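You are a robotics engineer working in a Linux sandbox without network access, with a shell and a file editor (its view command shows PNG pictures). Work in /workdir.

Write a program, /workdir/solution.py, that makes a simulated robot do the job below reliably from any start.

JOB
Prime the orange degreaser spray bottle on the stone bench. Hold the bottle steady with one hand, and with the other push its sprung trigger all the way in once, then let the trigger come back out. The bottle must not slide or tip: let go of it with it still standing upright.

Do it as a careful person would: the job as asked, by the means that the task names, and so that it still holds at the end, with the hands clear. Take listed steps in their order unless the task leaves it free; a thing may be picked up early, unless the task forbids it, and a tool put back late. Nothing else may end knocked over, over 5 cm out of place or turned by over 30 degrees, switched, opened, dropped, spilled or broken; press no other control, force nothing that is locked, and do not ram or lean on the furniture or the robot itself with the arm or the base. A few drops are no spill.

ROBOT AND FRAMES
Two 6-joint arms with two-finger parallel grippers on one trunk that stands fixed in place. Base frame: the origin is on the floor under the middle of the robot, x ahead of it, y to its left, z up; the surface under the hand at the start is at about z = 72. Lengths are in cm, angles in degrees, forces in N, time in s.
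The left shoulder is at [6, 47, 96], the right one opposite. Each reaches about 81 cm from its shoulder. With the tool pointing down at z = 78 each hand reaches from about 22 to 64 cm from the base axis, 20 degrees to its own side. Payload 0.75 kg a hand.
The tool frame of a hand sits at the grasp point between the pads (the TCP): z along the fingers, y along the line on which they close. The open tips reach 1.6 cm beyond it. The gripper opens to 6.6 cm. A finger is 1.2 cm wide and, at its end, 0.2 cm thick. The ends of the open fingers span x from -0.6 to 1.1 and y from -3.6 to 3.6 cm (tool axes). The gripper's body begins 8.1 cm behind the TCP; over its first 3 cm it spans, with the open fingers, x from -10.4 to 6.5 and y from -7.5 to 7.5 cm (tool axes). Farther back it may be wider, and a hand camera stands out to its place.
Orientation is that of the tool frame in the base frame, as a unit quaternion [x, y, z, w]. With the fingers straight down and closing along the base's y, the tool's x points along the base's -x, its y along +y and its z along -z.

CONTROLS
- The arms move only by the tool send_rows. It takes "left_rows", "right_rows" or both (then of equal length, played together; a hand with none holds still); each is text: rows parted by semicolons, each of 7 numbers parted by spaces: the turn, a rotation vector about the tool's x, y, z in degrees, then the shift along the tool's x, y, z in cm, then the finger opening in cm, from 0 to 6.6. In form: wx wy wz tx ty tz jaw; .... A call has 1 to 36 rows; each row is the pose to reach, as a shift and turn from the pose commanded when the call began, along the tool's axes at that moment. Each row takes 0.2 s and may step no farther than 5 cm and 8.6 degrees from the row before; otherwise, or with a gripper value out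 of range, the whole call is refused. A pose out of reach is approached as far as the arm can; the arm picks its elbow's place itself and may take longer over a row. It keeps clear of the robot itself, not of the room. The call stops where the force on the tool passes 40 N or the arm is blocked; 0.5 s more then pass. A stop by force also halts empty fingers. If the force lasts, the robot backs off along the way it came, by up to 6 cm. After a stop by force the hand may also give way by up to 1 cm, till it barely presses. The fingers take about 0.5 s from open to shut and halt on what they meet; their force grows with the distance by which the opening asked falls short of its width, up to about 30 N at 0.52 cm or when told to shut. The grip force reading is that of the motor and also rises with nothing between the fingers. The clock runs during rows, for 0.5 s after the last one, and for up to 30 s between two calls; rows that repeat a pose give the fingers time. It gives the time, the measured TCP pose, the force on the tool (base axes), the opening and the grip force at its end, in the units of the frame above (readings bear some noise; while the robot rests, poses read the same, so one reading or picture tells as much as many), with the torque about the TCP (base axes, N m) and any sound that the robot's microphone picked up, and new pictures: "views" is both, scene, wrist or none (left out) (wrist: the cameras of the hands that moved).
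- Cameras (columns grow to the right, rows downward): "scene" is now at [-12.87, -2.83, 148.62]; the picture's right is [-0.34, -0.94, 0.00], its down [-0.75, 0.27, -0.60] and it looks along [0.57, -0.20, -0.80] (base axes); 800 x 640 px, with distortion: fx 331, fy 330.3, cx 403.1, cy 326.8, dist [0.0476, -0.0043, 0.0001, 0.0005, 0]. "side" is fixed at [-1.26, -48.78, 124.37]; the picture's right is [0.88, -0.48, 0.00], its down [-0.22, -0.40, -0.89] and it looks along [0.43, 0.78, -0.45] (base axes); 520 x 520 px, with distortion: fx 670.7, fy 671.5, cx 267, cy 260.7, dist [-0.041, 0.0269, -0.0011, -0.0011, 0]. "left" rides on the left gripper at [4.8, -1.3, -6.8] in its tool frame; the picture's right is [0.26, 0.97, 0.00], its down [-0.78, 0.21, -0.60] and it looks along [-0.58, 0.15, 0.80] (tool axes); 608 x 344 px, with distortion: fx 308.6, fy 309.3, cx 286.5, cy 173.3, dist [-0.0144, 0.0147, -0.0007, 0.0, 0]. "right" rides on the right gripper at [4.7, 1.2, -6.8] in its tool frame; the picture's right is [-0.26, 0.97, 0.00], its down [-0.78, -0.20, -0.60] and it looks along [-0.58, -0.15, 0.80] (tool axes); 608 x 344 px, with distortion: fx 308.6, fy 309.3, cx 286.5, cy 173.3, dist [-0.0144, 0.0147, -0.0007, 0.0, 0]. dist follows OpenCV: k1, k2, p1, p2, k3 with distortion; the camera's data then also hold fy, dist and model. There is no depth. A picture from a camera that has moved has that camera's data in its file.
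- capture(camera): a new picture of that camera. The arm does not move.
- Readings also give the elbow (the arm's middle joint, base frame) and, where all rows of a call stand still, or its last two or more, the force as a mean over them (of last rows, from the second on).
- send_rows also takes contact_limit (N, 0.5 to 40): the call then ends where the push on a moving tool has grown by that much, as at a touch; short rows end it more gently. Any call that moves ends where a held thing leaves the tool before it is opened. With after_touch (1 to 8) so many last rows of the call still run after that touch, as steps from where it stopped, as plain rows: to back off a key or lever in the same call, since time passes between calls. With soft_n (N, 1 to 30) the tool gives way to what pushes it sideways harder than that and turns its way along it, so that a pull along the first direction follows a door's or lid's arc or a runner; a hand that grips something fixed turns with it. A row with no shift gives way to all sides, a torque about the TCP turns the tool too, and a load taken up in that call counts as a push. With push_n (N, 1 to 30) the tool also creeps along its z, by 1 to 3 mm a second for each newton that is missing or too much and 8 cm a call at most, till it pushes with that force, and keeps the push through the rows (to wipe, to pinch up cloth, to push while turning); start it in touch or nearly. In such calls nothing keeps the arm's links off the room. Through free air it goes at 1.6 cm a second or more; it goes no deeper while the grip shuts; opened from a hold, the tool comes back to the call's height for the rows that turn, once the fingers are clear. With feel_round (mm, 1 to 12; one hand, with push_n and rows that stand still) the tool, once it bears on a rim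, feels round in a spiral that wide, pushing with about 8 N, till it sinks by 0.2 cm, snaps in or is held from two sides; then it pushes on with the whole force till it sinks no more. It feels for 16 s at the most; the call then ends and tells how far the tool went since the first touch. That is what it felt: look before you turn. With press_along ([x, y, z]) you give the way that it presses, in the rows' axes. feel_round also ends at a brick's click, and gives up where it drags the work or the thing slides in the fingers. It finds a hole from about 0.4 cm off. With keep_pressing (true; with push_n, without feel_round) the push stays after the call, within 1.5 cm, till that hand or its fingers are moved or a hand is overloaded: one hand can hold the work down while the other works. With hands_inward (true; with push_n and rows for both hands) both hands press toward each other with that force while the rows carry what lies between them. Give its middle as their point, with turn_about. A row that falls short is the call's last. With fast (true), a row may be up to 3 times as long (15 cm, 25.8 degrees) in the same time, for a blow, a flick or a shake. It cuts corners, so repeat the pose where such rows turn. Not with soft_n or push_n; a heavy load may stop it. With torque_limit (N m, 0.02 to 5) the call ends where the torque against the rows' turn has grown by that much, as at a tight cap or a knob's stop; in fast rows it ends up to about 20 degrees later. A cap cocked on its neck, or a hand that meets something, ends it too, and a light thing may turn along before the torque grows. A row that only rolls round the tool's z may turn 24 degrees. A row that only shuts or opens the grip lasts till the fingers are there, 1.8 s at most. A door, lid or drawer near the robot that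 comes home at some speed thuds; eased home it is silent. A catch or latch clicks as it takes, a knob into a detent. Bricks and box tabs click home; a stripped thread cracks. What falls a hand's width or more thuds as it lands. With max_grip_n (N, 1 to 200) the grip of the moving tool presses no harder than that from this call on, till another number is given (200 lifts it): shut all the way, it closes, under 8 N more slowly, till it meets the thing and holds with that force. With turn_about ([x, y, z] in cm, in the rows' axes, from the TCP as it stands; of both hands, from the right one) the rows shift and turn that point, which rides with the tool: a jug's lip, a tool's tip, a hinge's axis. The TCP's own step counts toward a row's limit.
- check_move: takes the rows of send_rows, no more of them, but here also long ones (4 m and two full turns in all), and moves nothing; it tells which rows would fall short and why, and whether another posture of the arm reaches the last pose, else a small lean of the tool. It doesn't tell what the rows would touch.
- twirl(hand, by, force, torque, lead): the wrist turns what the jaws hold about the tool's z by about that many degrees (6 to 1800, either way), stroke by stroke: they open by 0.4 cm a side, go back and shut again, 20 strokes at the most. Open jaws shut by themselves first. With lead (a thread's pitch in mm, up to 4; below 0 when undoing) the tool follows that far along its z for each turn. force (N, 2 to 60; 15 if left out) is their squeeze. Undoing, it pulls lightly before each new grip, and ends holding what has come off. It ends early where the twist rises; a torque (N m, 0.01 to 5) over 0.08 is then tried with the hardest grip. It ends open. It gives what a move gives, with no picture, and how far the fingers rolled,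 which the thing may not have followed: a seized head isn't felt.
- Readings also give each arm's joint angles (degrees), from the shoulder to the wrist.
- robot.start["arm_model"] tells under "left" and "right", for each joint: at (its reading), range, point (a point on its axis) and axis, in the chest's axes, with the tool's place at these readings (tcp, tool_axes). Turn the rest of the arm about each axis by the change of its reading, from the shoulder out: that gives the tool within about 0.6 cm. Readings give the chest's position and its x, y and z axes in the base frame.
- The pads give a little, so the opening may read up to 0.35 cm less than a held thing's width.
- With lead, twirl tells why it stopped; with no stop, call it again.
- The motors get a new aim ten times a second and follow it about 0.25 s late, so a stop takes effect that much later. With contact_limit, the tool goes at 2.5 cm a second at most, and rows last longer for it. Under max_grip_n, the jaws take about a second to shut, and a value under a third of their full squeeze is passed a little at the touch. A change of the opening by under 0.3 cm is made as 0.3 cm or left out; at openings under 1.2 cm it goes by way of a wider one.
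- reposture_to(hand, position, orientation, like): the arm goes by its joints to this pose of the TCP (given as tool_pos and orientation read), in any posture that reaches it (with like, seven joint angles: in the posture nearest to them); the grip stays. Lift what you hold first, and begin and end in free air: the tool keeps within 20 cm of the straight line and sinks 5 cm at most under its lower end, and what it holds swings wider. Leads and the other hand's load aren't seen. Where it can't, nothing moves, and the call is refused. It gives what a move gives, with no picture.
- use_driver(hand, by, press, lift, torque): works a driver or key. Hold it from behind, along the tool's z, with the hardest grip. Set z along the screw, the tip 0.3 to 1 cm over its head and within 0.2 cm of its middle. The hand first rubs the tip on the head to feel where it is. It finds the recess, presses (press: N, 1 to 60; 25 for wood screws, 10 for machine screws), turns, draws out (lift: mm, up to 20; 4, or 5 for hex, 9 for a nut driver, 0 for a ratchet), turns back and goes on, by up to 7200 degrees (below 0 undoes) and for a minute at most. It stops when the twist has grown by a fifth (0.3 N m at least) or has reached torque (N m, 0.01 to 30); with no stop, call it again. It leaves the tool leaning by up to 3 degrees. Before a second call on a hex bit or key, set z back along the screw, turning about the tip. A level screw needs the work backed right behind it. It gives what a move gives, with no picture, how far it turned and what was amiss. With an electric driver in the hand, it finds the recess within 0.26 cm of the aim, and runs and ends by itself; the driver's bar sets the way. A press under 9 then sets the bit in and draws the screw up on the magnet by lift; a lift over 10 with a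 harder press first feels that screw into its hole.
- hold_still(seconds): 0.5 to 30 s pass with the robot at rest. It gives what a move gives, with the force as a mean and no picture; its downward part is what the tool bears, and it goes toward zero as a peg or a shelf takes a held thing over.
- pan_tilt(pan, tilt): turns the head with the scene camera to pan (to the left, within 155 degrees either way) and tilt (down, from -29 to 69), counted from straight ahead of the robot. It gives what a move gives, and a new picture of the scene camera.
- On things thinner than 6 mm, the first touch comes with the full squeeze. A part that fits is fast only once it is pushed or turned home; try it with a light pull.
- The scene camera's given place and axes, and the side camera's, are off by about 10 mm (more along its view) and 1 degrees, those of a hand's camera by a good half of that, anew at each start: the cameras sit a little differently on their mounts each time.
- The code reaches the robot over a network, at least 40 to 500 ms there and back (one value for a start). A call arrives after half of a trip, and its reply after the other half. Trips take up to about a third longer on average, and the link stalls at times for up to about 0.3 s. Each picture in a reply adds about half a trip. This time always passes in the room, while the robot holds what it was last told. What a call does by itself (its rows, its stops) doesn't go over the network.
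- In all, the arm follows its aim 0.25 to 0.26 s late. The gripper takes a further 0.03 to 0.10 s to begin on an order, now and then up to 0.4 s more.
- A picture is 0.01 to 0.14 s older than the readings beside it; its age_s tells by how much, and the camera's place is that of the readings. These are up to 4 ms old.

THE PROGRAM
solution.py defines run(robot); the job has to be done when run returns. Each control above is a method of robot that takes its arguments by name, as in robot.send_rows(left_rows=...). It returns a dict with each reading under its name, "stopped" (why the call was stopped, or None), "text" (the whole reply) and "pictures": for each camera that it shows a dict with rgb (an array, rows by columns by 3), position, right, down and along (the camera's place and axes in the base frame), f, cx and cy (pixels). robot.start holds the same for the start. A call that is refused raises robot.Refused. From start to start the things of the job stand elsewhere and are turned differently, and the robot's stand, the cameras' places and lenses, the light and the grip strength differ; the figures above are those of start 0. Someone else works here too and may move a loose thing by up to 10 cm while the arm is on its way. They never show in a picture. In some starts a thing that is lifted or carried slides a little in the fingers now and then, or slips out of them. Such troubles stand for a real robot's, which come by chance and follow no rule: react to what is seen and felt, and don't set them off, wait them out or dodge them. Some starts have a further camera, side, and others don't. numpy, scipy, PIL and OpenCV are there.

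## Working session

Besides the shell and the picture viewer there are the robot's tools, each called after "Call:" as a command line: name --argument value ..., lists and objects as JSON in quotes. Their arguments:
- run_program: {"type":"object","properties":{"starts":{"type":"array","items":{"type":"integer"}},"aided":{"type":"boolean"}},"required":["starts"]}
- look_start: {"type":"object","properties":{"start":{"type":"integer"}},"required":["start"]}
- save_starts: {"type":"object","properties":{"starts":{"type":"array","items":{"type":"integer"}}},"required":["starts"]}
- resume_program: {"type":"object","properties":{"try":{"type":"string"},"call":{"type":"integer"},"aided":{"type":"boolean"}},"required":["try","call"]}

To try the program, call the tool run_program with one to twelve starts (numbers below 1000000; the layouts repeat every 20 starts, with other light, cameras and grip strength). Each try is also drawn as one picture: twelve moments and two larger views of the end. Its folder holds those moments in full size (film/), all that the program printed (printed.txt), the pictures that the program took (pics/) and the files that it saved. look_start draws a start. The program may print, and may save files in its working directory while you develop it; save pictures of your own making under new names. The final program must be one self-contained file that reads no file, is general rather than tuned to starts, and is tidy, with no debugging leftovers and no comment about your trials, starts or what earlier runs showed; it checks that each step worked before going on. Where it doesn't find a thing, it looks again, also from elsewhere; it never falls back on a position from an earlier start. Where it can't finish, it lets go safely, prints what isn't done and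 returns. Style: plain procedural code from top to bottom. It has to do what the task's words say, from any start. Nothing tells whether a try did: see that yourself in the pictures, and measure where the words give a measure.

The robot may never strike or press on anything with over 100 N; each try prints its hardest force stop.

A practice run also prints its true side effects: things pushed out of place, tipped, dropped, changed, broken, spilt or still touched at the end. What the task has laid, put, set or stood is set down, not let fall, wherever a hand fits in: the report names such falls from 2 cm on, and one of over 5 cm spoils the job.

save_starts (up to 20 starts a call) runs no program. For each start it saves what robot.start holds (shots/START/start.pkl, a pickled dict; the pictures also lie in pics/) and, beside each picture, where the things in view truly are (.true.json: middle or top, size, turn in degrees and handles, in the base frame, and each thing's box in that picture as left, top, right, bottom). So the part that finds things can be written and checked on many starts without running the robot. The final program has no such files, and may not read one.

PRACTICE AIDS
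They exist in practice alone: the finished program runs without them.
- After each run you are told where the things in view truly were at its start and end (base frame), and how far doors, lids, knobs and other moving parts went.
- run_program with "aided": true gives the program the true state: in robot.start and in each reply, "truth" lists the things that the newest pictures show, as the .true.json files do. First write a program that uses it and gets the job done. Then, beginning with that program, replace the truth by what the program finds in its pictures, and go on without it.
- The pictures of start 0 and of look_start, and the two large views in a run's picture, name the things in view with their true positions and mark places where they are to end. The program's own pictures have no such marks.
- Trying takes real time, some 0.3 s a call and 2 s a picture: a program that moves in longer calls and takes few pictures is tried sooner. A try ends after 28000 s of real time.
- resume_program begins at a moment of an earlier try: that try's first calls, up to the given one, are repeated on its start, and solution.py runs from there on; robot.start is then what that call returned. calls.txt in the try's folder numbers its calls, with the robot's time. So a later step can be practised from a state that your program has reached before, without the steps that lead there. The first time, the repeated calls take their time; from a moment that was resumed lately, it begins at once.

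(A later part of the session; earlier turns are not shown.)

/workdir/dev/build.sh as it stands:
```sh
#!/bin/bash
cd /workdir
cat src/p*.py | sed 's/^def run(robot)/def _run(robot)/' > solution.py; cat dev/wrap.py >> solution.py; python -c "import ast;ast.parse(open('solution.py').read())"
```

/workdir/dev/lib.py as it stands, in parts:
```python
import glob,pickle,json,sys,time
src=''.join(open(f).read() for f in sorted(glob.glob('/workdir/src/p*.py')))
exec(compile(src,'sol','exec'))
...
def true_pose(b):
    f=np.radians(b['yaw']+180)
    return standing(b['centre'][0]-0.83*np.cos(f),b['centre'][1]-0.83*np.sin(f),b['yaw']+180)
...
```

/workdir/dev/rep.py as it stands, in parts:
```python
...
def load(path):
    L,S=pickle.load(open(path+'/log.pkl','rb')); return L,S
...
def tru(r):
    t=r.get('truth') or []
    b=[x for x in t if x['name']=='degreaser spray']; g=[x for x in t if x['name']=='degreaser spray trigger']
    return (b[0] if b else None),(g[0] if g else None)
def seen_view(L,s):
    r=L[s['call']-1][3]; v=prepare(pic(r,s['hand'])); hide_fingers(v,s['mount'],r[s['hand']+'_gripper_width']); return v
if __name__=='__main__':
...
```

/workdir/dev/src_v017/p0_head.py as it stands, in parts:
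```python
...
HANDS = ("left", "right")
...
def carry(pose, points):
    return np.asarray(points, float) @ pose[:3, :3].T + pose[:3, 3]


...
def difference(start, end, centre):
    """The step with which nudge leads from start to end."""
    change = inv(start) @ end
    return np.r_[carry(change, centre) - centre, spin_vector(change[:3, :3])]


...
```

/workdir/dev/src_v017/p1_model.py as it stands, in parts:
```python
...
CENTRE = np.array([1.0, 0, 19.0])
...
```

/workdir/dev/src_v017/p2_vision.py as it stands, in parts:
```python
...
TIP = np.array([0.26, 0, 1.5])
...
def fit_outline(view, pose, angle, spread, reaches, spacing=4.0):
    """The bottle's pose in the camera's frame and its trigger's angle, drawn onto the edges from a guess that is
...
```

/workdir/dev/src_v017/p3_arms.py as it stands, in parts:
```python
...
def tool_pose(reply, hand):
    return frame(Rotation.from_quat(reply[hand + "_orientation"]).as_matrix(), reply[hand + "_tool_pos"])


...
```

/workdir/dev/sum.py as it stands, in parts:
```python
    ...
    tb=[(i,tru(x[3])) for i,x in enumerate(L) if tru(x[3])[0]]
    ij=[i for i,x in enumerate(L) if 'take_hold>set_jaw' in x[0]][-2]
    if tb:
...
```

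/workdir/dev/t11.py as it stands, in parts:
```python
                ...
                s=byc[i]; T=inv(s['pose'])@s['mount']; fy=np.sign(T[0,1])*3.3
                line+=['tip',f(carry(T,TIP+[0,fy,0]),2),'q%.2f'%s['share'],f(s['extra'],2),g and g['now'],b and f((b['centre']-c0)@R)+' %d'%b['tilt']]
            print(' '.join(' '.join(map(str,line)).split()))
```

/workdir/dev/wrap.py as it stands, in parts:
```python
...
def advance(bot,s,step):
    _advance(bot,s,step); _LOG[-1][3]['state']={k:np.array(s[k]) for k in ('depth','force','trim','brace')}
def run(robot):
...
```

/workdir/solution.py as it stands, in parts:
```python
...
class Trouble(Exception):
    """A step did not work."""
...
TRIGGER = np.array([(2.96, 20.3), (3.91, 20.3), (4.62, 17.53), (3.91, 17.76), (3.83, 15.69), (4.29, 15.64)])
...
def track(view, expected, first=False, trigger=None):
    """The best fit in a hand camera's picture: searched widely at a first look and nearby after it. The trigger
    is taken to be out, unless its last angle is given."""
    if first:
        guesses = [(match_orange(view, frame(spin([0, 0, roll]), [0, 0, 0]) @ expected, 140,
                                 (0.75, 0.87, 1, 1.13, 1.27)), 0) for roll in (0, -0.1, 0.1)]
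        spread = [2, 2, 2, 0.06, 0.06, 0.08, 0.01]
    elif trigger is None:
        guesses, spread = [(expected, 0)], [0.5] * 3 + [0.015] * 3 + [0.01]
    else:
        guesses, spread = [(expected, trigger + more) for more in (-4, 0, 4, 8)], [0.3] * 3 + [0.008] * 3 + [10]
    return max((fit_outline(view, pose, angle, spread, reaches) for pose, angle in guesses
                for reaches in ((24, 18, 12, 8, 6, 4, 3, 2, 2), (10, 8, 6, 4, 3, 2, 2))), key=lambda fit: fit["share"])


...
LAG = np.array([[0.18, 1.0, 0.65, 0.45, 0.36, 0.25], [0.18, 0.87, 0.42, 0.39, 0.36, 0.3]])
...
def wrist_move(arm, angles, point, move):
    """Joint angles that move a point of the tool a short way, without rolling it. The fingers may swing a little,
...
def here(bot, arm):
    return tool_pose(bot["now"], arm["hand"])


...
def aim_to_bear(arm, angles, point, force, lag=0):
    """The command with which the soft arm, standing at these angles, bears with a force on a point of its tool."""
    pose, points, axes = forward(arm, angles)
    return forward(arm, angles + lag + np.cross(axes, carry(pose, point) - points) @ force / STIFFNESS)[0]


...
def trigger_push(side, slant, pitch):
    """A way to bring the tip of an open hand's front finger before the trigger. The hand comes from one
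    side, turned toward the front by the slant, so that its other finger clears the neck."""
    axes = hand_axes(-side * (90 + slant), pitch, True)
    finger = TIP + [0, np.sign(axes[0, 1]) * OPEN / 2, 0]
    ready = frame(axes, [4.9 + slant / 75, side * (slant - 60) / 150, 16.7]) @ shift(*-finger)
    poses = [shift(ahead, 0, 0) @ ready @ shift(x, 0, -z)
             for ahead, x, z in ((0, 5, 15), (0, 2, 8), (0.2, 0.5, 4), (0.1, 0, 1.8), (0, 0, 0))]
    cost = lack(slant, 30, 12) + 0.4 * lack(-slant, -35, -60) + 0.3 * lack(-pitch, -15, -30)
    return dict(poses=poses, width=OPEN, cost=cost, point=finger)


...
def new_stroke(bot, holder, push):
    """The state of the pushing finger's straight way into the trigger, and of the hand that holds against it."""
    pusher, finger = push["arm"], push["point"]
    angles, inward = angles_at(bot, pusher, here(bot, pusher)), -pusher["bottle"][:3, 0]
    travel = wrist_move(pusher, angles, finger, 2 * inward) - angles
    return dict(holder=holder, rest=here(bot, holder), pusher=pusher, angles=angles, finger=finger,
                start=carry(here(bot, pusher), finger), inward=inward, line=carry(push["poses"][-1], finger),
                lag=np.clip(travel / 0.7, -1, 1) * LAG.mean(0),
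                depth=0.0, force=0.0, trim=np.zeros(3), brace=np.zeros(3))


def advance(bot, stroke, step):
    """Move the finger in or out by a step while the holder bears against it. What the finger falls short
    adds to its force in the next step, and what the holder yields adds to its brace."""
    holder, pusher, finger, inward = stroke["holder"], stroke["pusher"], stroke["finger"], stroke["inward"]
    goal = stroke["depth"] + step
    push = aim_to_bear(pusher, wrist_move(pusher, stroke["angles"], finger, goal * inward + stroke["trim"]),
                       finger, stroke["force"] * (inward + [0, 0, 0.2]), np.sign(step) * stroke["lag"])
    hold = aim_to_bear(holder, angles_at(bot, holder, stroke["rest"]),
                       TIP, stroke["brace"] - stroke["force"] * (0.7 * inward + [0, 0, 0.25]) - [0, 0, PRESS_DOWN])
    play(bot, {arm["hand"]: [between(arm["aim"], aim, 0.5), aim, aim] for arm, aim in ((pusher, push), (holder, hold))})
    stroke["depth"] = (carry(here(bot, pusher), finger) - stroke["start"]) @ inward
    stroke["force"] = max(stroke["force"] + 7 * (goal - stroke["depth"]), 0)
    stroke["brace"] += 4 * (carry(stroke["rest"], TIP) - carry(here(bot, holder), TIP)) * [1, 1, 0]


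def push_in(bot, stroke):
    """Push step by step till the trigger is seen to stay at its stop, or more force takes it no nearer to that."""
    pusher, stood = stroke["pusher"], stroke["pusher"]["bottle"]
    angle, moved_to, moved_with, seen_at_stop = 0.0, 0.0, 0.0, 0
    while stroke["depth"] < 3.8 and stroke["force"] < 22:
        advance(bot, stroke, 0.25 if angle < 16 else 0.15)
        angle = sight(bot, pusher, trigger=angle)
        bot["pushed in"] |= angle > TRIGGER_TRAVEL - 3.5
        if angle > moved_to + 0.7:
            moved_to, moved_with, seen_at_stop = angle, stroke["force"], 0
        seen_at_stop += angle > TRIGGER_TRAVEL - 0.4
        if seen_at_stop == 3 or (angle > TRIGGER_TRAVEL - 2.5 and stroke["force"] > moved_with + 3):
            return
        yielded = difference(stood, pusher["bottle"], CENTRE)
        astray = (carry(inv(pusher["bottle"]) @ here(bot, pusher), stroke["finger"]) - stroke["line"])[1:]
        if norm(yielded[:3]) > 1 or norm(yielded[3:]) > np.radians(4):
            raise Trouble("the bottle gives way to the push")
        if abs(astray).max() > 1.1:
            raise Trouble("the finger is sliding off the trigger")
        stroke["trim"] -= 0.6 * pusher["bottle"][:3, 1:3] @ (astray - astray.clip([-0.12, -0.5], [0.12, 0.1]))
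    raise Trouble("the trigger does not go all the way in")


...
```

```bash
cd /workdir/dev && sed -i "s/f((b\['centre'\]-c0)@R)+' %d'%b\['tilt'\]/f((b['centre']-c0)@R)+' %d y%d'%(b['tilt'],b['yaw'])/" t11.py && python t11.py 018 | cut -c1-170; python rep.py 018_start7857 17 34 | cut -c1-150
```

```text
/workdir/runs/018_start7010
37 P 3 d0.30 f0.0 0.0 0.0] H 10 br [ 0.0 -0.1 mv [ 0.00 0.00 0.00] tip [ 5.01 -0.05 16.72] q0.82 [ 0.11 0.95] -0.0 [ 0.0 0.0 0.0] 0 y39
39 P 6 d0.54 f0.1 0.0 0.0] H 9 br [ 0.0 -0.1 mv [ 0.01 -0.01 0.00] tip [ 4.78 -0.08 16.67] q0.81 [ 0.14 0.92] -0.0 [ 0.0 0.0 0.0] 0 y39
41 P 2 d0.77 f0.2 0.0 0.0] H 10 br [ 0.0 -0.2 mv [ 0.00 0.00 0.00] tip [ 4.58 -0.27 16.63] q0.80 [ 0.24 0.92] -0.0 [ 0.0 0.0 0.0] 0 y39
43 P 7 d0.89 f1.2 0.0 -0.0] H 10 br [ 0.1 -0.2 mv [-0.01 -0.00 0.00] tip [ 4.46 -0.38 16.73] q0.82 [ 0.34 0.94] -0.0 [ 0.0 0.0 0.0] 0 y39
45 P 10 d1.01 f2.1 0.1 -0.0] H 12 br [ 0.4 -0.3 mv [-0.08 -0.02 0.01] tip [ 4.44 -0.40 16.73] q0.80 [ 0.24 0.92] -0.0 [ -0.1 -0.0 0.1] 0 y39
47 P 11 d1.14 f2.9 0.2 -0.0] H 10 br [ 1.0 -0.3 mv [-0.14 -0.02 0.02] tip [ 4.38 -0.41 16.72] q0.80 [ 1.18 0.92] 0.9 [ -0.1 -0.0 0.1] 0 y39
49 P 9 d1.25 f3.9 0.3 -0.0] H 13 br [ 1.6 -0.5 mv [-0.15 0.04 0.03] tip [ 4.26 -0.38 16.69] q0.81 [ 3.46 0.90] 3.0 [ -0.1 -0.0 0.1] 0 y39
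51 P 11 d1.35 f4.9 0.4 -0.0] H 14 br [ 2.3 -0.7 mv [-0.15 0.03 0.04] tip [ 4.16 -0.39 16.66] q0.81 [ 4.93 0.91] 4.5 [ -0.1 -0.0 0.1] 1 y39
53 P 15 d1.40 f6.3 0.4 -0.0] H 14 br [ 2.9 -0.9 mv [-0.15 0.02 0.04] tip [ 4.09 -0.40 16.64] q0.80 [ 6.15 0.91] 5.8 [ -0.1 -0.0 0.1] 0 y39
55 P 14 d1.54 f7.1 0.5 -0.0] H 13 br [ 3.5 -1.0 mv [-0.13 0.01 0.04] tip [ 4.00 -0.40 16.64] q0.80 [ 7.45 0.90] 7.1 [ -0.1 -0.0 0.1] 0 y39
57 P 13 d1.62 f8.3 0.6 -0.0] H 19 br [ 3.8 -1.1 mv [-0.06 -0.00 0.05] tip [ 3.85 -0.39 16.62] q0.80 [ 9.84 0.85] 9.8 [ -0.1 -0.0 0.1] 0 y39
59 P 14 d1.69 f9.6 0.7 -0.0] H 20 br [ 4.1 -1.1 mv [-0.03 -0.01 0.04] tip [ 3.73 -0.39 16.60] q0.79 [12.00 0.82] 12.0 [ -0.1 -0.1 0.0] 0 y39
61 P 23 d1.72 f11.1 0.8 -0.0] H 22 br [ 4.1 -1.0 mv [-0.01 -0.04 0.04] tip [ 3.64 -0.38 16.60] q0.79 [13.80 0.81] 13.5 [ -0.1 -0.1 0.0] 0 y39
63 P 16 d1.95 f11.2 0.9 -0.0] H 18 br [ 4.1 -0.9 mv [ 0.03 -0.05 0.05] tip [ 3.38 -0.32 16.60] q0.77 [19.10 0.65] 17.9 [ 0.0 0.0 0.1] 0 y40
65 P 19 d2.01 f11.8 0.9 -0.0] H 20 br [ 3.8 -0.8 mv [ 0.08 -0.05 0.05] tip [ 3.27 -0.31 16.60] q0.79 [21.21 0.65] 19.9 [ 0.1 -0.1 0.1] 0 y41
67 P 15 d2.10 f12.3 0.9 -0.0] H 20 br [ 3.7 -0.7 mv [ 0.02 -0.03 0.06] tip [ 3.26 -0.33 16.60] q0.78 [21.24 0.69] 20.0 [ 0.0 0.0 0.1] 1 y41
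69 P 24 d2.13 f13.1 1.0 -0.0] H 24 br [ 3.7 -0.6 mv [-0.00 -0.04 0.07] tip [ 3.26 -0.33 16.60] q0.80 [21.07 0.73] 20.0 [ 0.0 0.0 0.1] 1 y41
70 P 11 d1.80 f8.4 0.6 -0.0] H 18 br [ 2.5 -0.3 mv [-0.03 -0.05 0.07]
71 P 6 d1.39 f5.9 0.4 -0.0] H 15 br [ 1.9 0.0 mv [-0.06 -0.06 0.05]
72 P 8 d1.07 f3.6 0.3 -0.0] H 11 br [ 1.4 0.3 mv [-0.03 -0.08 0.04]
73 P 9 d0.72 f2.3 0.2 -0.0] H 10 br [ 0.3 0.5 mv [ 0.15 -0.09 -0.02]
74 P 10 d0.52 f0.5 0.1 -0.0] H 11 br [ -0.4 0.6 mv [ 0.14 -0.08 -0.02]
75 P 10 d0.31 f0.0 0.1 -0.0] H 11 br [ -0.8 0.7 mv [ 0.14 -0.08 -0.02]
76 P 4 d-0.00 f0.0 0.0 -0.0] H 13 br [ -1.1 0.7 mv [ 0.14 -0.08 -0.03]
77 P 3 d-0.37 f0.1 0.0 -0.0] H 10 br [ -1.2 0.7 mv [ 0.13 -0.08 -0.02]
78 P 3 d-0.37 f0.1 0.0 -0.0] H 10 br [ -1.2 0.7 mv [ 0.12 -0.07 -0.03] tip [ 5.50 -0.33 16.61] q0.81 [ 0.24 0.94] -0.0 [ 0.1 0.0 0.0] 0 y41
/workdir/runs/018_start7857
39 P 9 d0.41 f0.0 0.0 0.0] H 14 br [ 0.0 -0.0 mv [ 0.00 0.00 0.00] tip [ 4.91 -0.21 16.78] q0.79 [-0.02 0.84] -0.0 [ 0.0 0.0 0.0] 0 y16
41 P 8 d0.71 f0.0 0.0 0.0] H 11 br [ 0.1 -0.0 mv [-0.01 0.00 0.00] tip [ 4.63 -0.37 16.75] q0.80 [ 0.22 0.84] -0.0 [ 0.0 0.1 0.0] 0 y16
43 P 6 d0.87 f0.6 0.1 -0.0] H 11 br [ 0.2 -0.1 mv [-0.02 0.01 0.00] tip [ 4.46 -0.56 16.82] q0.79 [ 0.46 0.84] -0.0 [ 0.0 0.1 0.0] 0 y16
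45 P 8 d0.91 f2.1 0.3 -0.0] H 13 br [ 0.3 -0.2 mv [-0.03 0.01 0.00] tip [ 4.44 -0.57 16.83] q0.78 [ 0.63 0.83] -0.0 [ 0.0 0.1 0.0] 0 y16
47 P 6 d0.92 f3.8 0.4 -0.1] H 11 br [ 0.4 -0.3 mv [-0.01 0.03 0.00] tip [ 4.43 -0.56 16.84] q0.80 [ 0.64 0.83] -0.0 [ 0.0 0.1 0.0] 0 y16
49 P 9 d0.89 f5.8 0.6 -0.1] H 14 br [ 0.4 -0.6 mv [-0.00 0.07 -0.02] tip [ 4.44 -0.52 16.84] q0.78 [ 0.75 0.76] -0.0 [ 0.0 0.1 0.0] 0 y16
51 P 11 d0.85 f7.8 0.8 -0.1] H 20 br [ 0.4 -1.0 mv [ 0.01 0.08 -0.03] tip [ 4.44 -0.46 16.85] q0.76 [ 1.17 0.66] -0.0 [ 0.1 0.2 0.0] 0 y17
53 P 12 d0.87 f9.4 0.9 -0.2] H 15 br [ 0.4 -1.5 mv [ 0.01 0.09 -0.03] tip [ 4.43 -0.45 16.85] q0.76 [ 1.24 0.65] 0.1 [ 0.1 0.2 0.1] 0 y18
55 P 12 d0.93 f10.8 1.0 -0.2] H 15 br [ 0.3 -1.9 mv [ 0.04 0.10 -0.02] tip [ 4.30 -0.40 16.81] q0.73 [ 4.07 0.49] 2.3 [ 0.1 0.3 0.1] 0 y19
57 P 15 d1.05 f11.7 1.1 -0.2] H 26 br [ 0.2 -2.5 mv [ 0.03 0.13 -0.02] tip [ 4.18 -0.36 16.77] q0.72 [ 6.53 0.42] 4.3 [ 0.1 0.3 0.1] 1 y20
59 P 14 d1.19 f12.4 1.2 -0.2] H 19 br [ 0.2 -3.0 mv [ 0.03 0.11 -0.02] tip [ 4.04 -0.32 16.73] q0.71 [ 9.25 0.37] 6.9 [ 0.1 0.4 0.1] 1 y21
61 P 18 d1.25 f13.7 1.2 -0.2] H 19 br [ 0.1 -3.5 mv [ 0.02 0.10 -0.02] tip [ 3.97 -0.31 16.71] q0.71 [10.57 0.38] 8.2 [ 0.1 0.4 0.1] 1 y22
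63 P 15 d1.51 f13.7 1.2 -0.2] H 30 br [ 0.1 -4.0 mv [ 0.02 0.09 -0.02] tip [ 3.75 -0.15 16.70] q0.67 [13.95 0.39] 13.0 [ 0.2 0.4 0.1] 1 y24
65 P 19 d1.81 f13.3 1.2 -0.2] H 27 br [ 0.1 -4.4 mv [ 0.02 0.07 -0.01] tip [ 3.48 -0.05 16.70] q0.65 [18.82 0.42] 18.2 [ 0.2 0.5 0.1] 1 y26
67 P 17 d1.90 f13.8 1.2 -0.2] H 24 br [ 0.2 -4.6 mv [-0.02 0.04 0.01] tip [ 3.42 -0.07 16.69] q0.65 [20.01 0.43] 19.5 [ 0.2 0.5 0.1] 2 y26
69 P 20 d1.98 f14.2 1.2 -0.2] H 23 br [ 0.5 -4.7 mv [-0.05 0.00 0.00] tip [ 3.35 -0.14 16.66] q0.64 [22.65 0.33] 20.0 [ 0.2 0.4 0.1] 2 y26
71 P 17 d2.02 f15.0 1.2 -0.2] H 25 br [ 0.9 -4.7 mv [-0.09 -0.03 0.01] tip [ 3.38 -0.11 16.69] q0.67 [20.71 0.42] 20.0 [ 0.2 0.4 0.2] 2 y26
73 P 19 d2.09 f15.6 1.2 -0.2] H 26 br [ 1.6 -4.6 mv [-0.16 -0.05 0.01] tip [ 3.38 -0.10 16.69] q0.66 [20.85 0.39] 20.0 [ 0.1 0.3 0.2] 2 y26
74 P 14 d1.69 f10.5 0.8 -0.2] H 15 br [ 1.2 -2.6 mv [-0.03 -0.12 0.00]
75 P 11 d1.28 f7.2 0.5 -0.1] H 13 br [ 0.4 -1.4 mv [ 0.09 -0.08 -0.02]
76 P 11 d0.98 f4.3 0.3 -0.1] H 11 br [ -0.4 -0.8 mv [ 0.17 -0.05 -0.03]
77 P 10 d0.76 f1.9 0.2 -0.0] H 16 br [ -1.6 -0.7 mv [ 0.34 0.03 -0.06]
78 P 9 d0.56 f0.2 0.1 -0.0] H 11 br [ -2.4 -0.6 mv [ 0.32 0.04 -0.06]
79 P 8 d0.18 f0.4 0.1 -0.0] H 17 br [ -2.4 -0.7 mv [ 0.22 0.08 -0.03]
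80 P 8 d-0.26 f0.8 0.1 -0.0] H 13 br [ -2.4 -0.8 mv [ 0.20 0.07 -0.03]
81 P 7 d-0.26 f0.8 0.1 -0.0] H 13 br [ -2.4 -0.8 mv [ 0.20 0.07 -0.03] tip [ 5.23 -0.61 16.43] q0.59 [ 3.37 0.28] -0.0 [ 0.4 0.4 0.1] 1 y26
82 P 6 d-0.26 f0.8 0.1 -0.0] H 13 br [ -2.4 -0.8 mv [ 0.18 0.06 -0.03] tip [ 5.26 -0.59 16.41] q0.60 [ 3.35 0.28] -0.0 [ 0.4 0.4 0.1] 1 y26
17    SEE l q 0.70 tip [ 0.34  0.74 14.9 ] jump [0.19 0.04 0.04] [ 0.   0.2 -0.4]   | [40.9, 6.3, 83.2] y15 t0 g-0.0
18 32 settle>send l [41.86, 7.2, 86.38] F [-2  1  4] 6.6 
19    SEE l q 0.68 tip [ 0.65  0.59 14.59] jump [-0.03  0.01 -0.05] [-0.  -0.  -0.1]   | [40.9, 6.3, 83.2] y15 t0 g-0.0
20 34 relax>send l [41.76, 7.24, 86.3] F [-12   6   3] 6.6 
21    SEE l q 0.71 tip [ 0.67  0.56 14.55] jump [ 0.03  0.   -0.01] [-0.   0.   0.1]   | [40.9, 6.3, 83.2] y15 t0 g-0.0
22 40 set_jaw>send l [41.88, 7.2, 86.39] F [-7  4  3] 2.82 
23 43 set_jaw>send l [41.9, 7.19, 86.39] F [-8  4  4] 2.79 
24 44 take_hold>send l [41.93, 7.14, 86.36] F [ 3  1 11] 2.79 
25 50 swing>send r [33.73, -10.28, 97.31] F [2 0 5] 6.6 
26    SEE r q 0.86 tip [12.77 11.04 24.41] jump [-2.04  2.23  1.41] [-4.8 -1.7 -5.4]   | [40.9, 6.3, 83.2] y15 t0 g-0.0
27 54 settle>send r [37.7, -5.73, 93.32] F [-6 -8  6] 6.6 
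28    SEE r q 0.90 tip [ 7.93  7.48 20.55] jump [-0.22  0.28 -0.16] [0.1 0.3 0. ]   | [40.9, 6.3, 83.2] y16 t0 g-0.0
29 57 settle>send r [39.45, -2.58, 90.77] F [-7 -8  6] 6.6 
30    SEE r q 0.84 tip [ 5.48  4.88 18.06] jump [ 0.03  0.03 -0.16] [-0.  -0.2  0.3]   | [40.9, 6.3, 83.2] y16 t0 g-0.0
31 60 settle>send r [40.33, -0.49, 89.88] F [-7 -9  6] 6.6 
32    SEE r q 0.81 tip [ 4.2   3.07 17.04] jump [ 0.02 -0.06 -0.15] [ 0.1 -0.1  0.4]   | [40.9, 6.3, 83.2] y16 t0 g-0.0
33 62 settle>send r [41.27, 1.13, 89.64] F [-9 -9  6] 6.6 
34    SEE r q 0.81 tip [ 2.77  1.9  16.91] jump [ 0.1  -0.14 -0.06] [ 0.  -0.1  0.2]   | [40.9, 6.3, 83.2] y16 t0 g-0.0
```

```bash
cd /workdir/dev && cat > t41.py <<'EOF'
from rep import *
for run in sys.argv[1:]:
  for path in sorted(glob.glob('/workdir/runs/'+run+'*')):
    L,S=load(path); P=[s for s in S if s['extra'] is not None]
    last=max(i for i,x in enumerate(L) if 'push_in' in x[0]); f0=max(s['call'] for s in S if s['first']); P=[s for s in P if f0<s['call']<=last+1]
    P=[[s for s in S if s['call']<P[0]['call']][-1]]+P
    w=[x for x in L if 'take_hold>set_jaw' in x[0]][-1][3]; h=P[0]['hand']; w=w[[k for k in HANDS if k!=h][0]+'_gripper_width']
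    rows=[]
    for s in P:
        T=inv(s['pose'])@s['mount']; sg=np.sign(T[1,2]); tip=carry(T,TIP+[0,np.sign(T[0,1])*3.3,0]); r=L[s['call']-1][3]; b,g=tru(r)
        st=([dict(trim=np.zeros(3))]+[x[3]['state'] for x in L[P[0]['call']:s['call']] if 'state' in x[3]])[-1]
        R=true_pose(b)[:3,:3]; rows.append((tip[0],tip[1]*sg,tip[2],(st['trim']@R)[1]*sg,(st['trim']@R)[2],g['now'] if g else np.nan,b['yaw']))
    a=np.array(rows); c=np.argmax(a[:,0]<4.5)
    print(path.split('/')[-1].replace('start','').ljust(10),'N' if w>2.6 else 'H',h[0],'%4.0f'%np.degrees(np.arctan2(T[1,2],T[0,2])),'y',' '.join('%.2f'%y for y in a[:c+1,1]),'-> %.2f'%a[-1,1],'| trim %.2f -> %.2f'%(a[c,3],a[-1,3]),'tz %.2f z %.1f'%(a[-1,4],a[-1,2]),'yaw %d'%(sg*(a[-1,6]-a[0,6])))
EOF
python t41.py 012 013 016 018
```

```text
012_1013   H l -125 y 0.26 0.20 0.28 0.30 0.30 0.30 0.29 -> 0.30 | trim -0.00 -> -0.00 tz 0.00 z 16.3 yaw 0
012_106    N r -136 y 0.02 0.00 0.04 0.13 0.11 0.11 -> 0.21 | trim 0.01 -> 0.01 tz 0.00 z 16.5 yaw 0
012_128    N l  135 y 0.09 0.18 0.13 0.30 0.27 -> 0.30 | trim -0.03 -> -0.14 tz -0.09 z 16.6 yaw 0
012_176    H l  156 y 0.07 0.05 0.11 0.05 -0.01 -0.08 -0.11 -> 0.03 | trim -0.01 -> -0.01 tz -0.21 z 16.3 yaw 1
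012_25005  H l -125 y 0.28 0.24 0.25 0.24 0.24 0.23 0.24 -> 0.25 | trim -0.00 -> -0.00 tz 0.00 z 16.4 yaw 0
012_34     N l  128 y 0.13 0.08 0.18 0.28 0.32 0.31 0.31 -> 0.34 | trim 0.00 -> -0.02 tz -0.00 z 16.4 yaw 1
012_41     H r  127 y 0.03 0.14 0.11 0.14 0.20 0.21 0.21 0.20 0.19 -> 0.21 | trim 0.00 -> 0.00 tz 0.00 z 16.4 yaw 1
012_57     H r -138 y 0.21 0.12 0.17 0.40 0.45 0.43 0.39 0.38 0.31 -> 0.01 | trim -0.46 -> -0.48 tz -0.08 z 16.8 yaw -1
012_62     N l  153 y 0.07 0.06 0.07 -0.02 -0.01 -0.02 -0.03 -> -0.09 | trim 0.00 -> 0.13 tz 0.03 z 16.0 yaw 0
012_71     H r -113 y 0.20 0.27 0.24 0.28 0.30 0.31 0.30 0.28 -> 0.24 | trim -0.00 -> -0.00 tz 0.00 z 16.4 yaw 0
012_730016 H l  157 y 0.11 0.06 0.09 0.17 -0.06 -0.05 -0.02 0.05 -> 0.04 | trim -0.03 -> -0.03 tz 0.00 z 16.4 yaw 0
012_83     N r  158 y -0.00 -0.05 -0.02 0.01 0.01 0.03 0.05 -> 0.03 | trim 0.00 -> 0.00 tz 0.21 z 16.0 yaw 0
013_200    H r  135 y 0.13 0.16 0.07 0.12 0.07 -> 0.03 | trim 0.00 -> 0.00 tz 0.00 z 16.3 yaw -1
013_221    H r  131 y 0.17 0.30 0.27 0.26 0.28 0.34 0.35 0.33 0.34 -> 0.20 | trim -0.22 -> -0.43 tz 0.02 z 16.4 yaw -1
013_242    N l  152 y -0.21 -0.24 -0.14 -0.31 -0.30 -0.30 -> -0.16 | trim 0.30 -> 1.23 tz -0.18 z 16.6 yaw 0
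013_264    H l -130 y 0.12 0.13 0.15 0.24 0.31 0.30 0.31 0.28 0.28 0.28 -> 0.24 | trim -0.12 -> -0.14 tz 0.00 z 16.6 yaw 0
013_287    H r  133 y 0.09 0.03 0.07 0.03 0.01 0.03 0.02 -> -0.01 | trim 0.00 -> 0.05 tz -0.00 z 16.4 yaw 0
013_309    H r  130 y 0.15 0.22 0.20 0.24 0.28 0.32 0.34 0.34 0.34 -> 0.33 | trim -0.16 -> -0.56 tz 0.01 z 16.4 yaw -2
013_332    N l  136 y 0.21 0.12 0.14 0.35 0.35 0.34 -> 0.31 | trim -0.12 -> -0.59 tz 0.27 z 16.2 yaw 0
013_355    H r  135 y 0.04 0.15 0.13 0.14 0.06 0.14 0.18 0.16 0.16 -> 0.16 | trim 0.00 -> 0.00 tz 0.00 z 16.3 yaw 1
013_378    N r -138 y 0.10 0.14 0.16 0.36 0.36 -> 0.41 | trim -0.06 -> -1.02 tz -0.03 z 16.2 yaw -1
013_399    H r  138 y 0.10 0.23 0.24 0.30 0.23 0.24 0.32 0.33 0.34 0.30 -> 0.23 | trim -0.45 -> -0.90 tz -0.86 z 16.9 yaw -1
016_4063   N r  160 y -0.04 0.03 -0.08 -0.09 -0.03 -> -0.07 | trim -0.00 -> -0.00 tz -0.04 z 16.3 yaw 0
016_5003   N r  160 y -0.10 -0.12 -0.16 -0.22 -0.13 -> -0.17 | trim 0.08 -> 0.22 tz 0.43 z 16.1 yaw 0
016_5010   N r -137 y 0.16 0.26 0.26 0.48 0.47 0.48 -> 0.08 | trim -0.27 -> -0.76 tz -0.03 z 16.3 yaw -1
016_5023   N r  160 y -0.08 -0.11 -0.18 -0.18 -0.15 -> -0.12 | trim 0.07 -> 0.09 tz 0.04 z 16.1 yaw 0
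016_5031   H r -112 y 0.27 0.21 0.27 0.28 0.26 0.25 -> 0.27 | trim -0.00 -> -0.00 tz 0.00 z 16.3 yaw 0
016_5052   N l  136 y 0.25 0.32 0.26 0.46 0.46 -> 0.37 | trim -0.17 -> -1.28 tz 0.09 z 16.4 yaw -1
016_5073   H l -124 y 0.19 0.25 0.22 0.14 0.16 0.16 -> 0.14 | trim -0.00 -> -0.00 tz 0.00 z 16.4 yaw -1
016_5094   H l  127 y 0.15 0.22 0.31 0.35 0.38 0.37 -> 0.35 | trim -0.05 -> -0.28 tz -0.01 z 16.5 yaw -1
016_5115   H r  137 y 0.10 0.22 0.15 0.19 0.25 0.21 0.19 0.19 0.25 0.23 -> 0.21 | trim -0.12 -> -0.30 tz -0.01 z 16.3 yaw -1
016_5136   H l  154 y 0.03 -0.17 -0.01 0.01 -0.03 0.01 0.03 0.05 0.14 -> 0.18 | trim 0.03 -> -0.06 tz 0.05 z 16.2 yaw 0
016_5157   H r -127 y 0.22 0.29 0.30 0.36 0.38 0.38 0.38 0.38 -> 0.36 | trim -0.14 -> -0.43 tz -0.04 z 16.5 yaw 0
016_5178   N r -136 y 0.19 0.26 0.24 0.34 0.34 -> 0.33 | trim -0.06 -> -0.62 tz -0.02 z 16.4 yaw 0
018_7010   N r -138 y 0.08 0.05 0.08 0.27 0.38 -> 0.33 | trim -0.01 -> -0.97 tz -0.02 z 16.6 yaw -2
018_7857   N r -140 y 0.22 0.21 0.37 0.56 -> 0.10 | trim -0.07 -> -1.20 tz -0.25 z 16.7 yaw -10
```

```bash
cd /workdir/dev && cat > t42.py <<'EOF'
from rep import *
from multiprocessing import Pool
cv2.setNumThreads(1)
def one(a):
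    path,sy=a; L,S=load(path); f0=max(s['call'] for s in S if s['first']); P=[s for s in S if s['extra'] is not None and s['call']>f0]
    s0=[s for s in S if s['call']<P[0]['call']][-1]; h=s0['hand']; cam=lambda s:s['mount']@inv(tool_pose(L[s['call']-1][3],h))
    B=B0=inv(cam(s0))@s0['pose']; ang=0; y0=tru(L[s0['call']-1][3])[0]['yaw']; out=[]
    for s in P:
        v=seen_view(L,s); e=cam(s)@B
        if 'push_in' not in L[s['call']-1][0]: ang=2
        f=max((fit_outline(v,e,ang+m,[.3]*3+[.008,.008,sy,10],re) for m in (-4,0,4,8) for re in ((24, 18, 12, 8, 6, 4, 3, 2, 2), (10, 8, 6, 4, 3, 2, 2))),key=lambda f:f['share'])
        B=inv(cam(s))@f['pose']; ang=f['angle']; b,g=tru(L[s['call']-1][3]); d=np.degrees(difference(B0,B,CENTRE)[3:])
        out.append((ang-g['now'],g['now'],d[2],b['yaw']-y0,f['share'],f['trigger_share'],norm(d[:2])))
    return np.array(out)
if __name__=='__main__':
    paths=[p[:-8] for r in ('018','016_start50','016_start4','016_start5136') for p in sorted(glob.glob('/workdir/runs/%s*/log.pkl'%r))]
    Ss=(.008,.025); R=Pool(2).map(one,[(p,s) for p in paths for s in Ss])
    for i,p in enumerate(paths):
        print(p.split('/')[-1].ljust(14),*['| err %.1f..%.1f stop %.1f yaw %.1f/%d q %.2f t %.2f tilt %.1f'%(a[:,0].min(),a[:,0].max(),a[a[:,1]>19.9,0].mean(),a[abs(a[:,2]).argmax(),2],a[-1,3],a[:,4].min(),a[:,5].min(),a[:,6].max()) for a in R[len(Ss)*i:len(Ss)*(i+1)]])
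EOF
time python t42.py
```

```text
018_start7010  | err -0.0..1.3 stop 1.2 yaw 1.9/2 q 0.77 t 0.65 tilt 0.8 | err -0.0..0.5 stop 0.3 yaw 2.3/2 q 0.79 t 0.79 tilt 0.8
018_start7857  | err -0.0..3.4 stop 1.4 yaw 4.0/10 q 0.59 t 0.28 tilt 1.9 | err -0.0..1.2 stop 1.0 yaw 10.3/10 q 0.77 t 0.75 tilt 2.0
016_start5003  | err 0.2..1.7 stop 1.3 yaw 0.4/0 q 0.68 t 0.89 tilt 1.5 | err 0.0..1.7 stop 1.3 yaw 0.5/0 q 0.67 t 0.89 tilt 1.4
016_start5010  | err -0.1..0.9 stop 0.5 yaw 1.0/1 q 0.75 t 0.64 tilt 0.9 | err -0.1..0.9 stop 0.9 yaw -1.6/1 q 0.76 t 0.58 tilt 0.7
016_start5023  | err -0.2..2.3 stop 1.4 yaw 0.3/0 q 0.67 t 0.87 tilt 1.6 | err -0.3..2.4 stop 1.6 yaw 0.4/0 q 0.67 t 0.90 tilt 1.5
016_start5031  | err -0.4..0.5 stop 0.4 yaw -1.9/0 q 0.78 t 0.56 tilt 0.5 | err -0.3..0.5 stop 0.4 yaw -2.2/0 q 0.80 t 0.60 tilt 0.5
016_start5052  | err 0.1..0.6 stop 0.6 yaw -0.9/0 q 0.79 t 0.85 tilt 0.8 | err 0.1..0.5 stop 0.5 yaw -1.1/0 q 0.79 t 0.86 tilt 0.8
016_start5073  | err 0.3..0.7 stop 0.7 yaw 0.5/0 q 0.78 t 0.90 tilt 0.3 | err 0.3..0.7 stop 0.7 yaw 0.5/0 q 0.78 t 0.90 tilt 0.3
016_start5094  | err 0.3..0.5 stop 0.5 yaw -0.6/-1 q 0.81 t 0.85 tilt 0.4 | err 0.3..0.5 stop 0.5 yaw -0.7/-1 q 0.81 t 0.86 tilt 0.4
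016_start4063  | err -0.1..1.1 stop 1.1 yaw 0.4/0 q 0.69 t 0.86 tilt 2.0 | err -0.1..1.1 stop 1.1 yaw 0.5/0 q 0.68 t 0.86 tilt 2.0
016_start5136  | err 0.1..0.4 stop 0.4 yaw 0.3/0 q 0.75 t 0.83 tilt 0.3 | err 0.0..0.5 stop 0.4 yaw 0.4/0 q 0.75 t 0.83 tilt 0.3
real	3m37.842s
user	7m11.186s
sys	0m1.127s
```

```bash
cd /workdir && python - <<'EOF'
import glob
def rep(old,new):
    fs=[p for p in glob.glob('/workdir/src/p*.py') if old in open(p).read()]; assert len(fs)==1,(old,fs)
    s=open(fs[0]).read(); assert s.count(old)==1; open(fs[0],'w').write(s.replace(old,new))
rep('''        guesses, spread = [(expected, trigger + more) for more in (-4, 0, 4, 8)], [0.3] * 3 + [0.008] * 3 + [10]
''','''        guesses = [(expected, trigger + more) for more in (-4, 0, 4, 8)]
        spread = [0.3, 0.3, 0.3, 0.008, 0.008, 0.025, 10]
''')
rep('side * (slant - 60) / 150','side * min(slant - 40, 0) / 100')
rep('''        astray = (carry(inv(pusher["bottle"]) @ here(bot, pusher), stroke["finger"]) - stroke["line"])[1:]
        if norm(yielded[:3]) > 1 or norm(yielded[3:]) > np.radians(4):
            raise Trouble("the bottle gives way to the push")
        if abs(astray).max() > 1.1:
            raise Trouble("the finger is sliding off the trigger")
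        stroke["trim"] -= 0.6 * pusher["bottle"][:3, 1:3] @ (astray - astray.clip([-0.12, -0.5], [0.12, 0.1]))
    raise Trouble("the trigger does not go all the way in")
''','''        if norm(yielded[:3]) > 1 or norm(yielded[3:5]) > np.radians(4) or abs(yielded[5]) > np.radians(12):
            raise Trouble("the bottle gives way to the push")
        keep_on_trigger(bot, stroke)
    raise Trouble("the trigger does not go all the way in")
''')
rep('''def push_in(bot, stroke):
''','''def keep_on_trigger(bot, stroke):
    """Trim the finger's way sideways and in height. Once it touches it sticks, and more than a little trim
    would only turn the bottle."""
    tip = carry(inv(stroke["pusher"]["bottle"]) @ here(bot, stroke["pusher"]), stroke["finger"])
    astray, slack = (tip - stroke["line"])[1:], 0.1 if tip[0] > TRIGGER[:, 0].max() else 0.35
    if abs(astray).max() > 1.1:
        raise Trouble("the finger is sliding off the trigger")
    stroke["trim"] = np.clip(stroke["trim"] - 0.6 * (astray - astray.clip([-slack, -0.5], [slack, 0.1])), -0.5, 0.5)


def push_in(bot, stroke):
''')
rep('''                lag=np.clip(travel / 0.7, -1, 1) * LAG.mean(0),
                depth=0.0, force=0.0, trim=np.zeros(3), brace=np.zeros(3))
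''','''                across=pusher["bottle"][:3, 1:3], lag=np.clip(travel / 0.7, -1, 1) * LAG.mean(0),
                depth=0.0, force=0.0, trim=np.zeros(2), brace=np.zeros(3))
''')
rep('''    push = aim_to_bear(pusher, wrist_move(pusher, stroke["angles"], finger, goal * inward + stroke["trim"]),
                       finger, stroke["force"] * (inward + [0, 0, 0.2]), np.sign(step) * stroke["lag"])
''','''    angles = wrist_move(pusher, stroke["angles"], finger, goal * inward + stroke["across"] @ stroke["trim"])
    push = aim_to_bear(pusher, angles, finger, stroke["force"] * (inward + [0, 0, 0.2]), np.sign(step) * stroke["lag"])
''')
EOF
cat src/p*.py | awk 'length>120'; sed -i "s/for k in ('depth','force','trim','brace')}/for k in ('depth','force','trim','brace')}; _LOG[-1][3]['state']['trim']=s['across']@s['trim']/" dev/wrap.py; bash dev/build.sh; sed -n '/^def new_stroke/,/^def let_out/p' solution.py
```

```text
def new_stroke(bot, holder, push):
    """The state of the pushing finger's straight way into the trigger, and of the hand that holds against it."""
    pusher, finger = push["arm"], push["point"]
    angles, inward = angles_at(bot, pusher, here(bot, pusher)), -pusher["bottle"][:3, 0]
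    travel = wrist_move(pusher, angles, finger, 2 * inward) - angles
    return dict(holder=holder, rest=here(bot, holder), pusher=pusher, angles=angles, finger=finger,
                start=carry(here(bot, pusher), finger), inward=inward, line=carry(push["poses"][-1], finger),
                across=pusher["bottle"][:3, 1:3], lag=np.clip(travel / 0.7, -1, 1) * LAG.mean(0),
                depth=0.0, force=0.0, trim=np.zeros(2), brace=np.zeros(3))


def advance(bot, stroke, step):
    """Move the finger in or out by a step while the holder bears against it. What the finger falls short
    adds to its force in the next step, and what the holder yields adds to its brace."""
    holder, pusher, finger, inward = stroke["holder"], stroke["pusher"], stroke["finger"], stroke["inward"]
    goal = stroke["depth"] + step
    angles = wrist_move(pusher, stroke["angles"], finger, goal * inward + stroke["across"] @ stroke["trim"])
    push = aim_to_bear(pusher, angles, finger, stroke["force"] * (inward + [0, 0, 0.2]), np.sign(step) * stroke["lag"])
    hold = aim_to_bear(holder, angles_at(bot, holder, stroke["rest"]),
                       TIP, stroke["brace"] - stroke["force"] * (0.7 * inward + [0, 0, 0.25]) - [0, 0, PRESS_DOWN])
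    play(bot, {arm["hand"]: [between(arm["aim"], aim, 0.5), aim, aim] for arm, aim in ((pusher, push), (holder, hold))})
    stroke["depth"] = (carry(here(bot, pusher), finger) - stroke["start"]) @ inward
    stroke["force"] = max(stroke["force"] + 7 * (goal - stroke["depth"]), 0)
    stroke["brace"] += 4 * (carry(stroke["rest"], TIP) - carry(here(bot, holder), TIP)) * [1, 1, 0]


def keep_on_trigger(bot, stroke):
    """Trim the finger's way sideways and in height. Once it touches it sticks, and more than a little trim
    would only turn the bottle."""
    tip = carry(inv(stroke["pusher"]["bottle"]) @ here(bot, stroke["pusher"]), stroke["finger"])
    astray, slack = (tip - stroke["line"])[1:], 0.1 if tip[0] > TRIGGER[:, 0].max() else 0.35
    if abs(astray).max() > 1.1:
        raise Trouble("the finger is sliding off the trigger")
    stroke["trim"] = np.clip(stroke["trim"] - 0.6 * (astray - astray.clip([-slack, -0.5], [slack, 0.1])), -0.5, 0.5)


def push_in(bot, stroke):
    """Push step by step till the trigger is seen to stay at its stop, or more force takes it no nearer to that."""
    pusher, stood = stroke["pusher"], stroke["pusher"]["bottle"]
    angle, moved_to, moved_with, seen_at_stop = 0.0, 0.0, 0.0, 0
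    while stroke["depth"] < 3.8 and stroke["force"] < 22:
        advance(bot, stroke, 0.25 if angle < 16 else 0.15)
        angle = sight(bot, pusher, trigger=angle)
        bot["pushed in"] |= angle > TRIGGER_TRAVEL - 3.5
        if angle > moved_to + 0.7:
            moved_to, moved_with, seen_at_stop = angle, stroke["force"], 0
        seen_at_stop += angle > TRIGGER_TRAVEL - 0.4
        if seen_at_stop == 3 or (angle > TRIGGER_TRAVEL - 2.5 and stroke["force"] > moved_with + 3):
            return
        yielded = difference(stood, pusher["bottle"], CENTRE)
        if norm(yielded[:3]) > 1 or norm(yielded[3:5]) > np.radians(4) or abs(yielded[5]) > np.radians(12):
            raise Trouble("the bottle gives way to the push")
        keep_on_trigger(bot, stroke)
    raise Trouble("the trigger does not go all the way in")


def let_out(bot, stroke):
```

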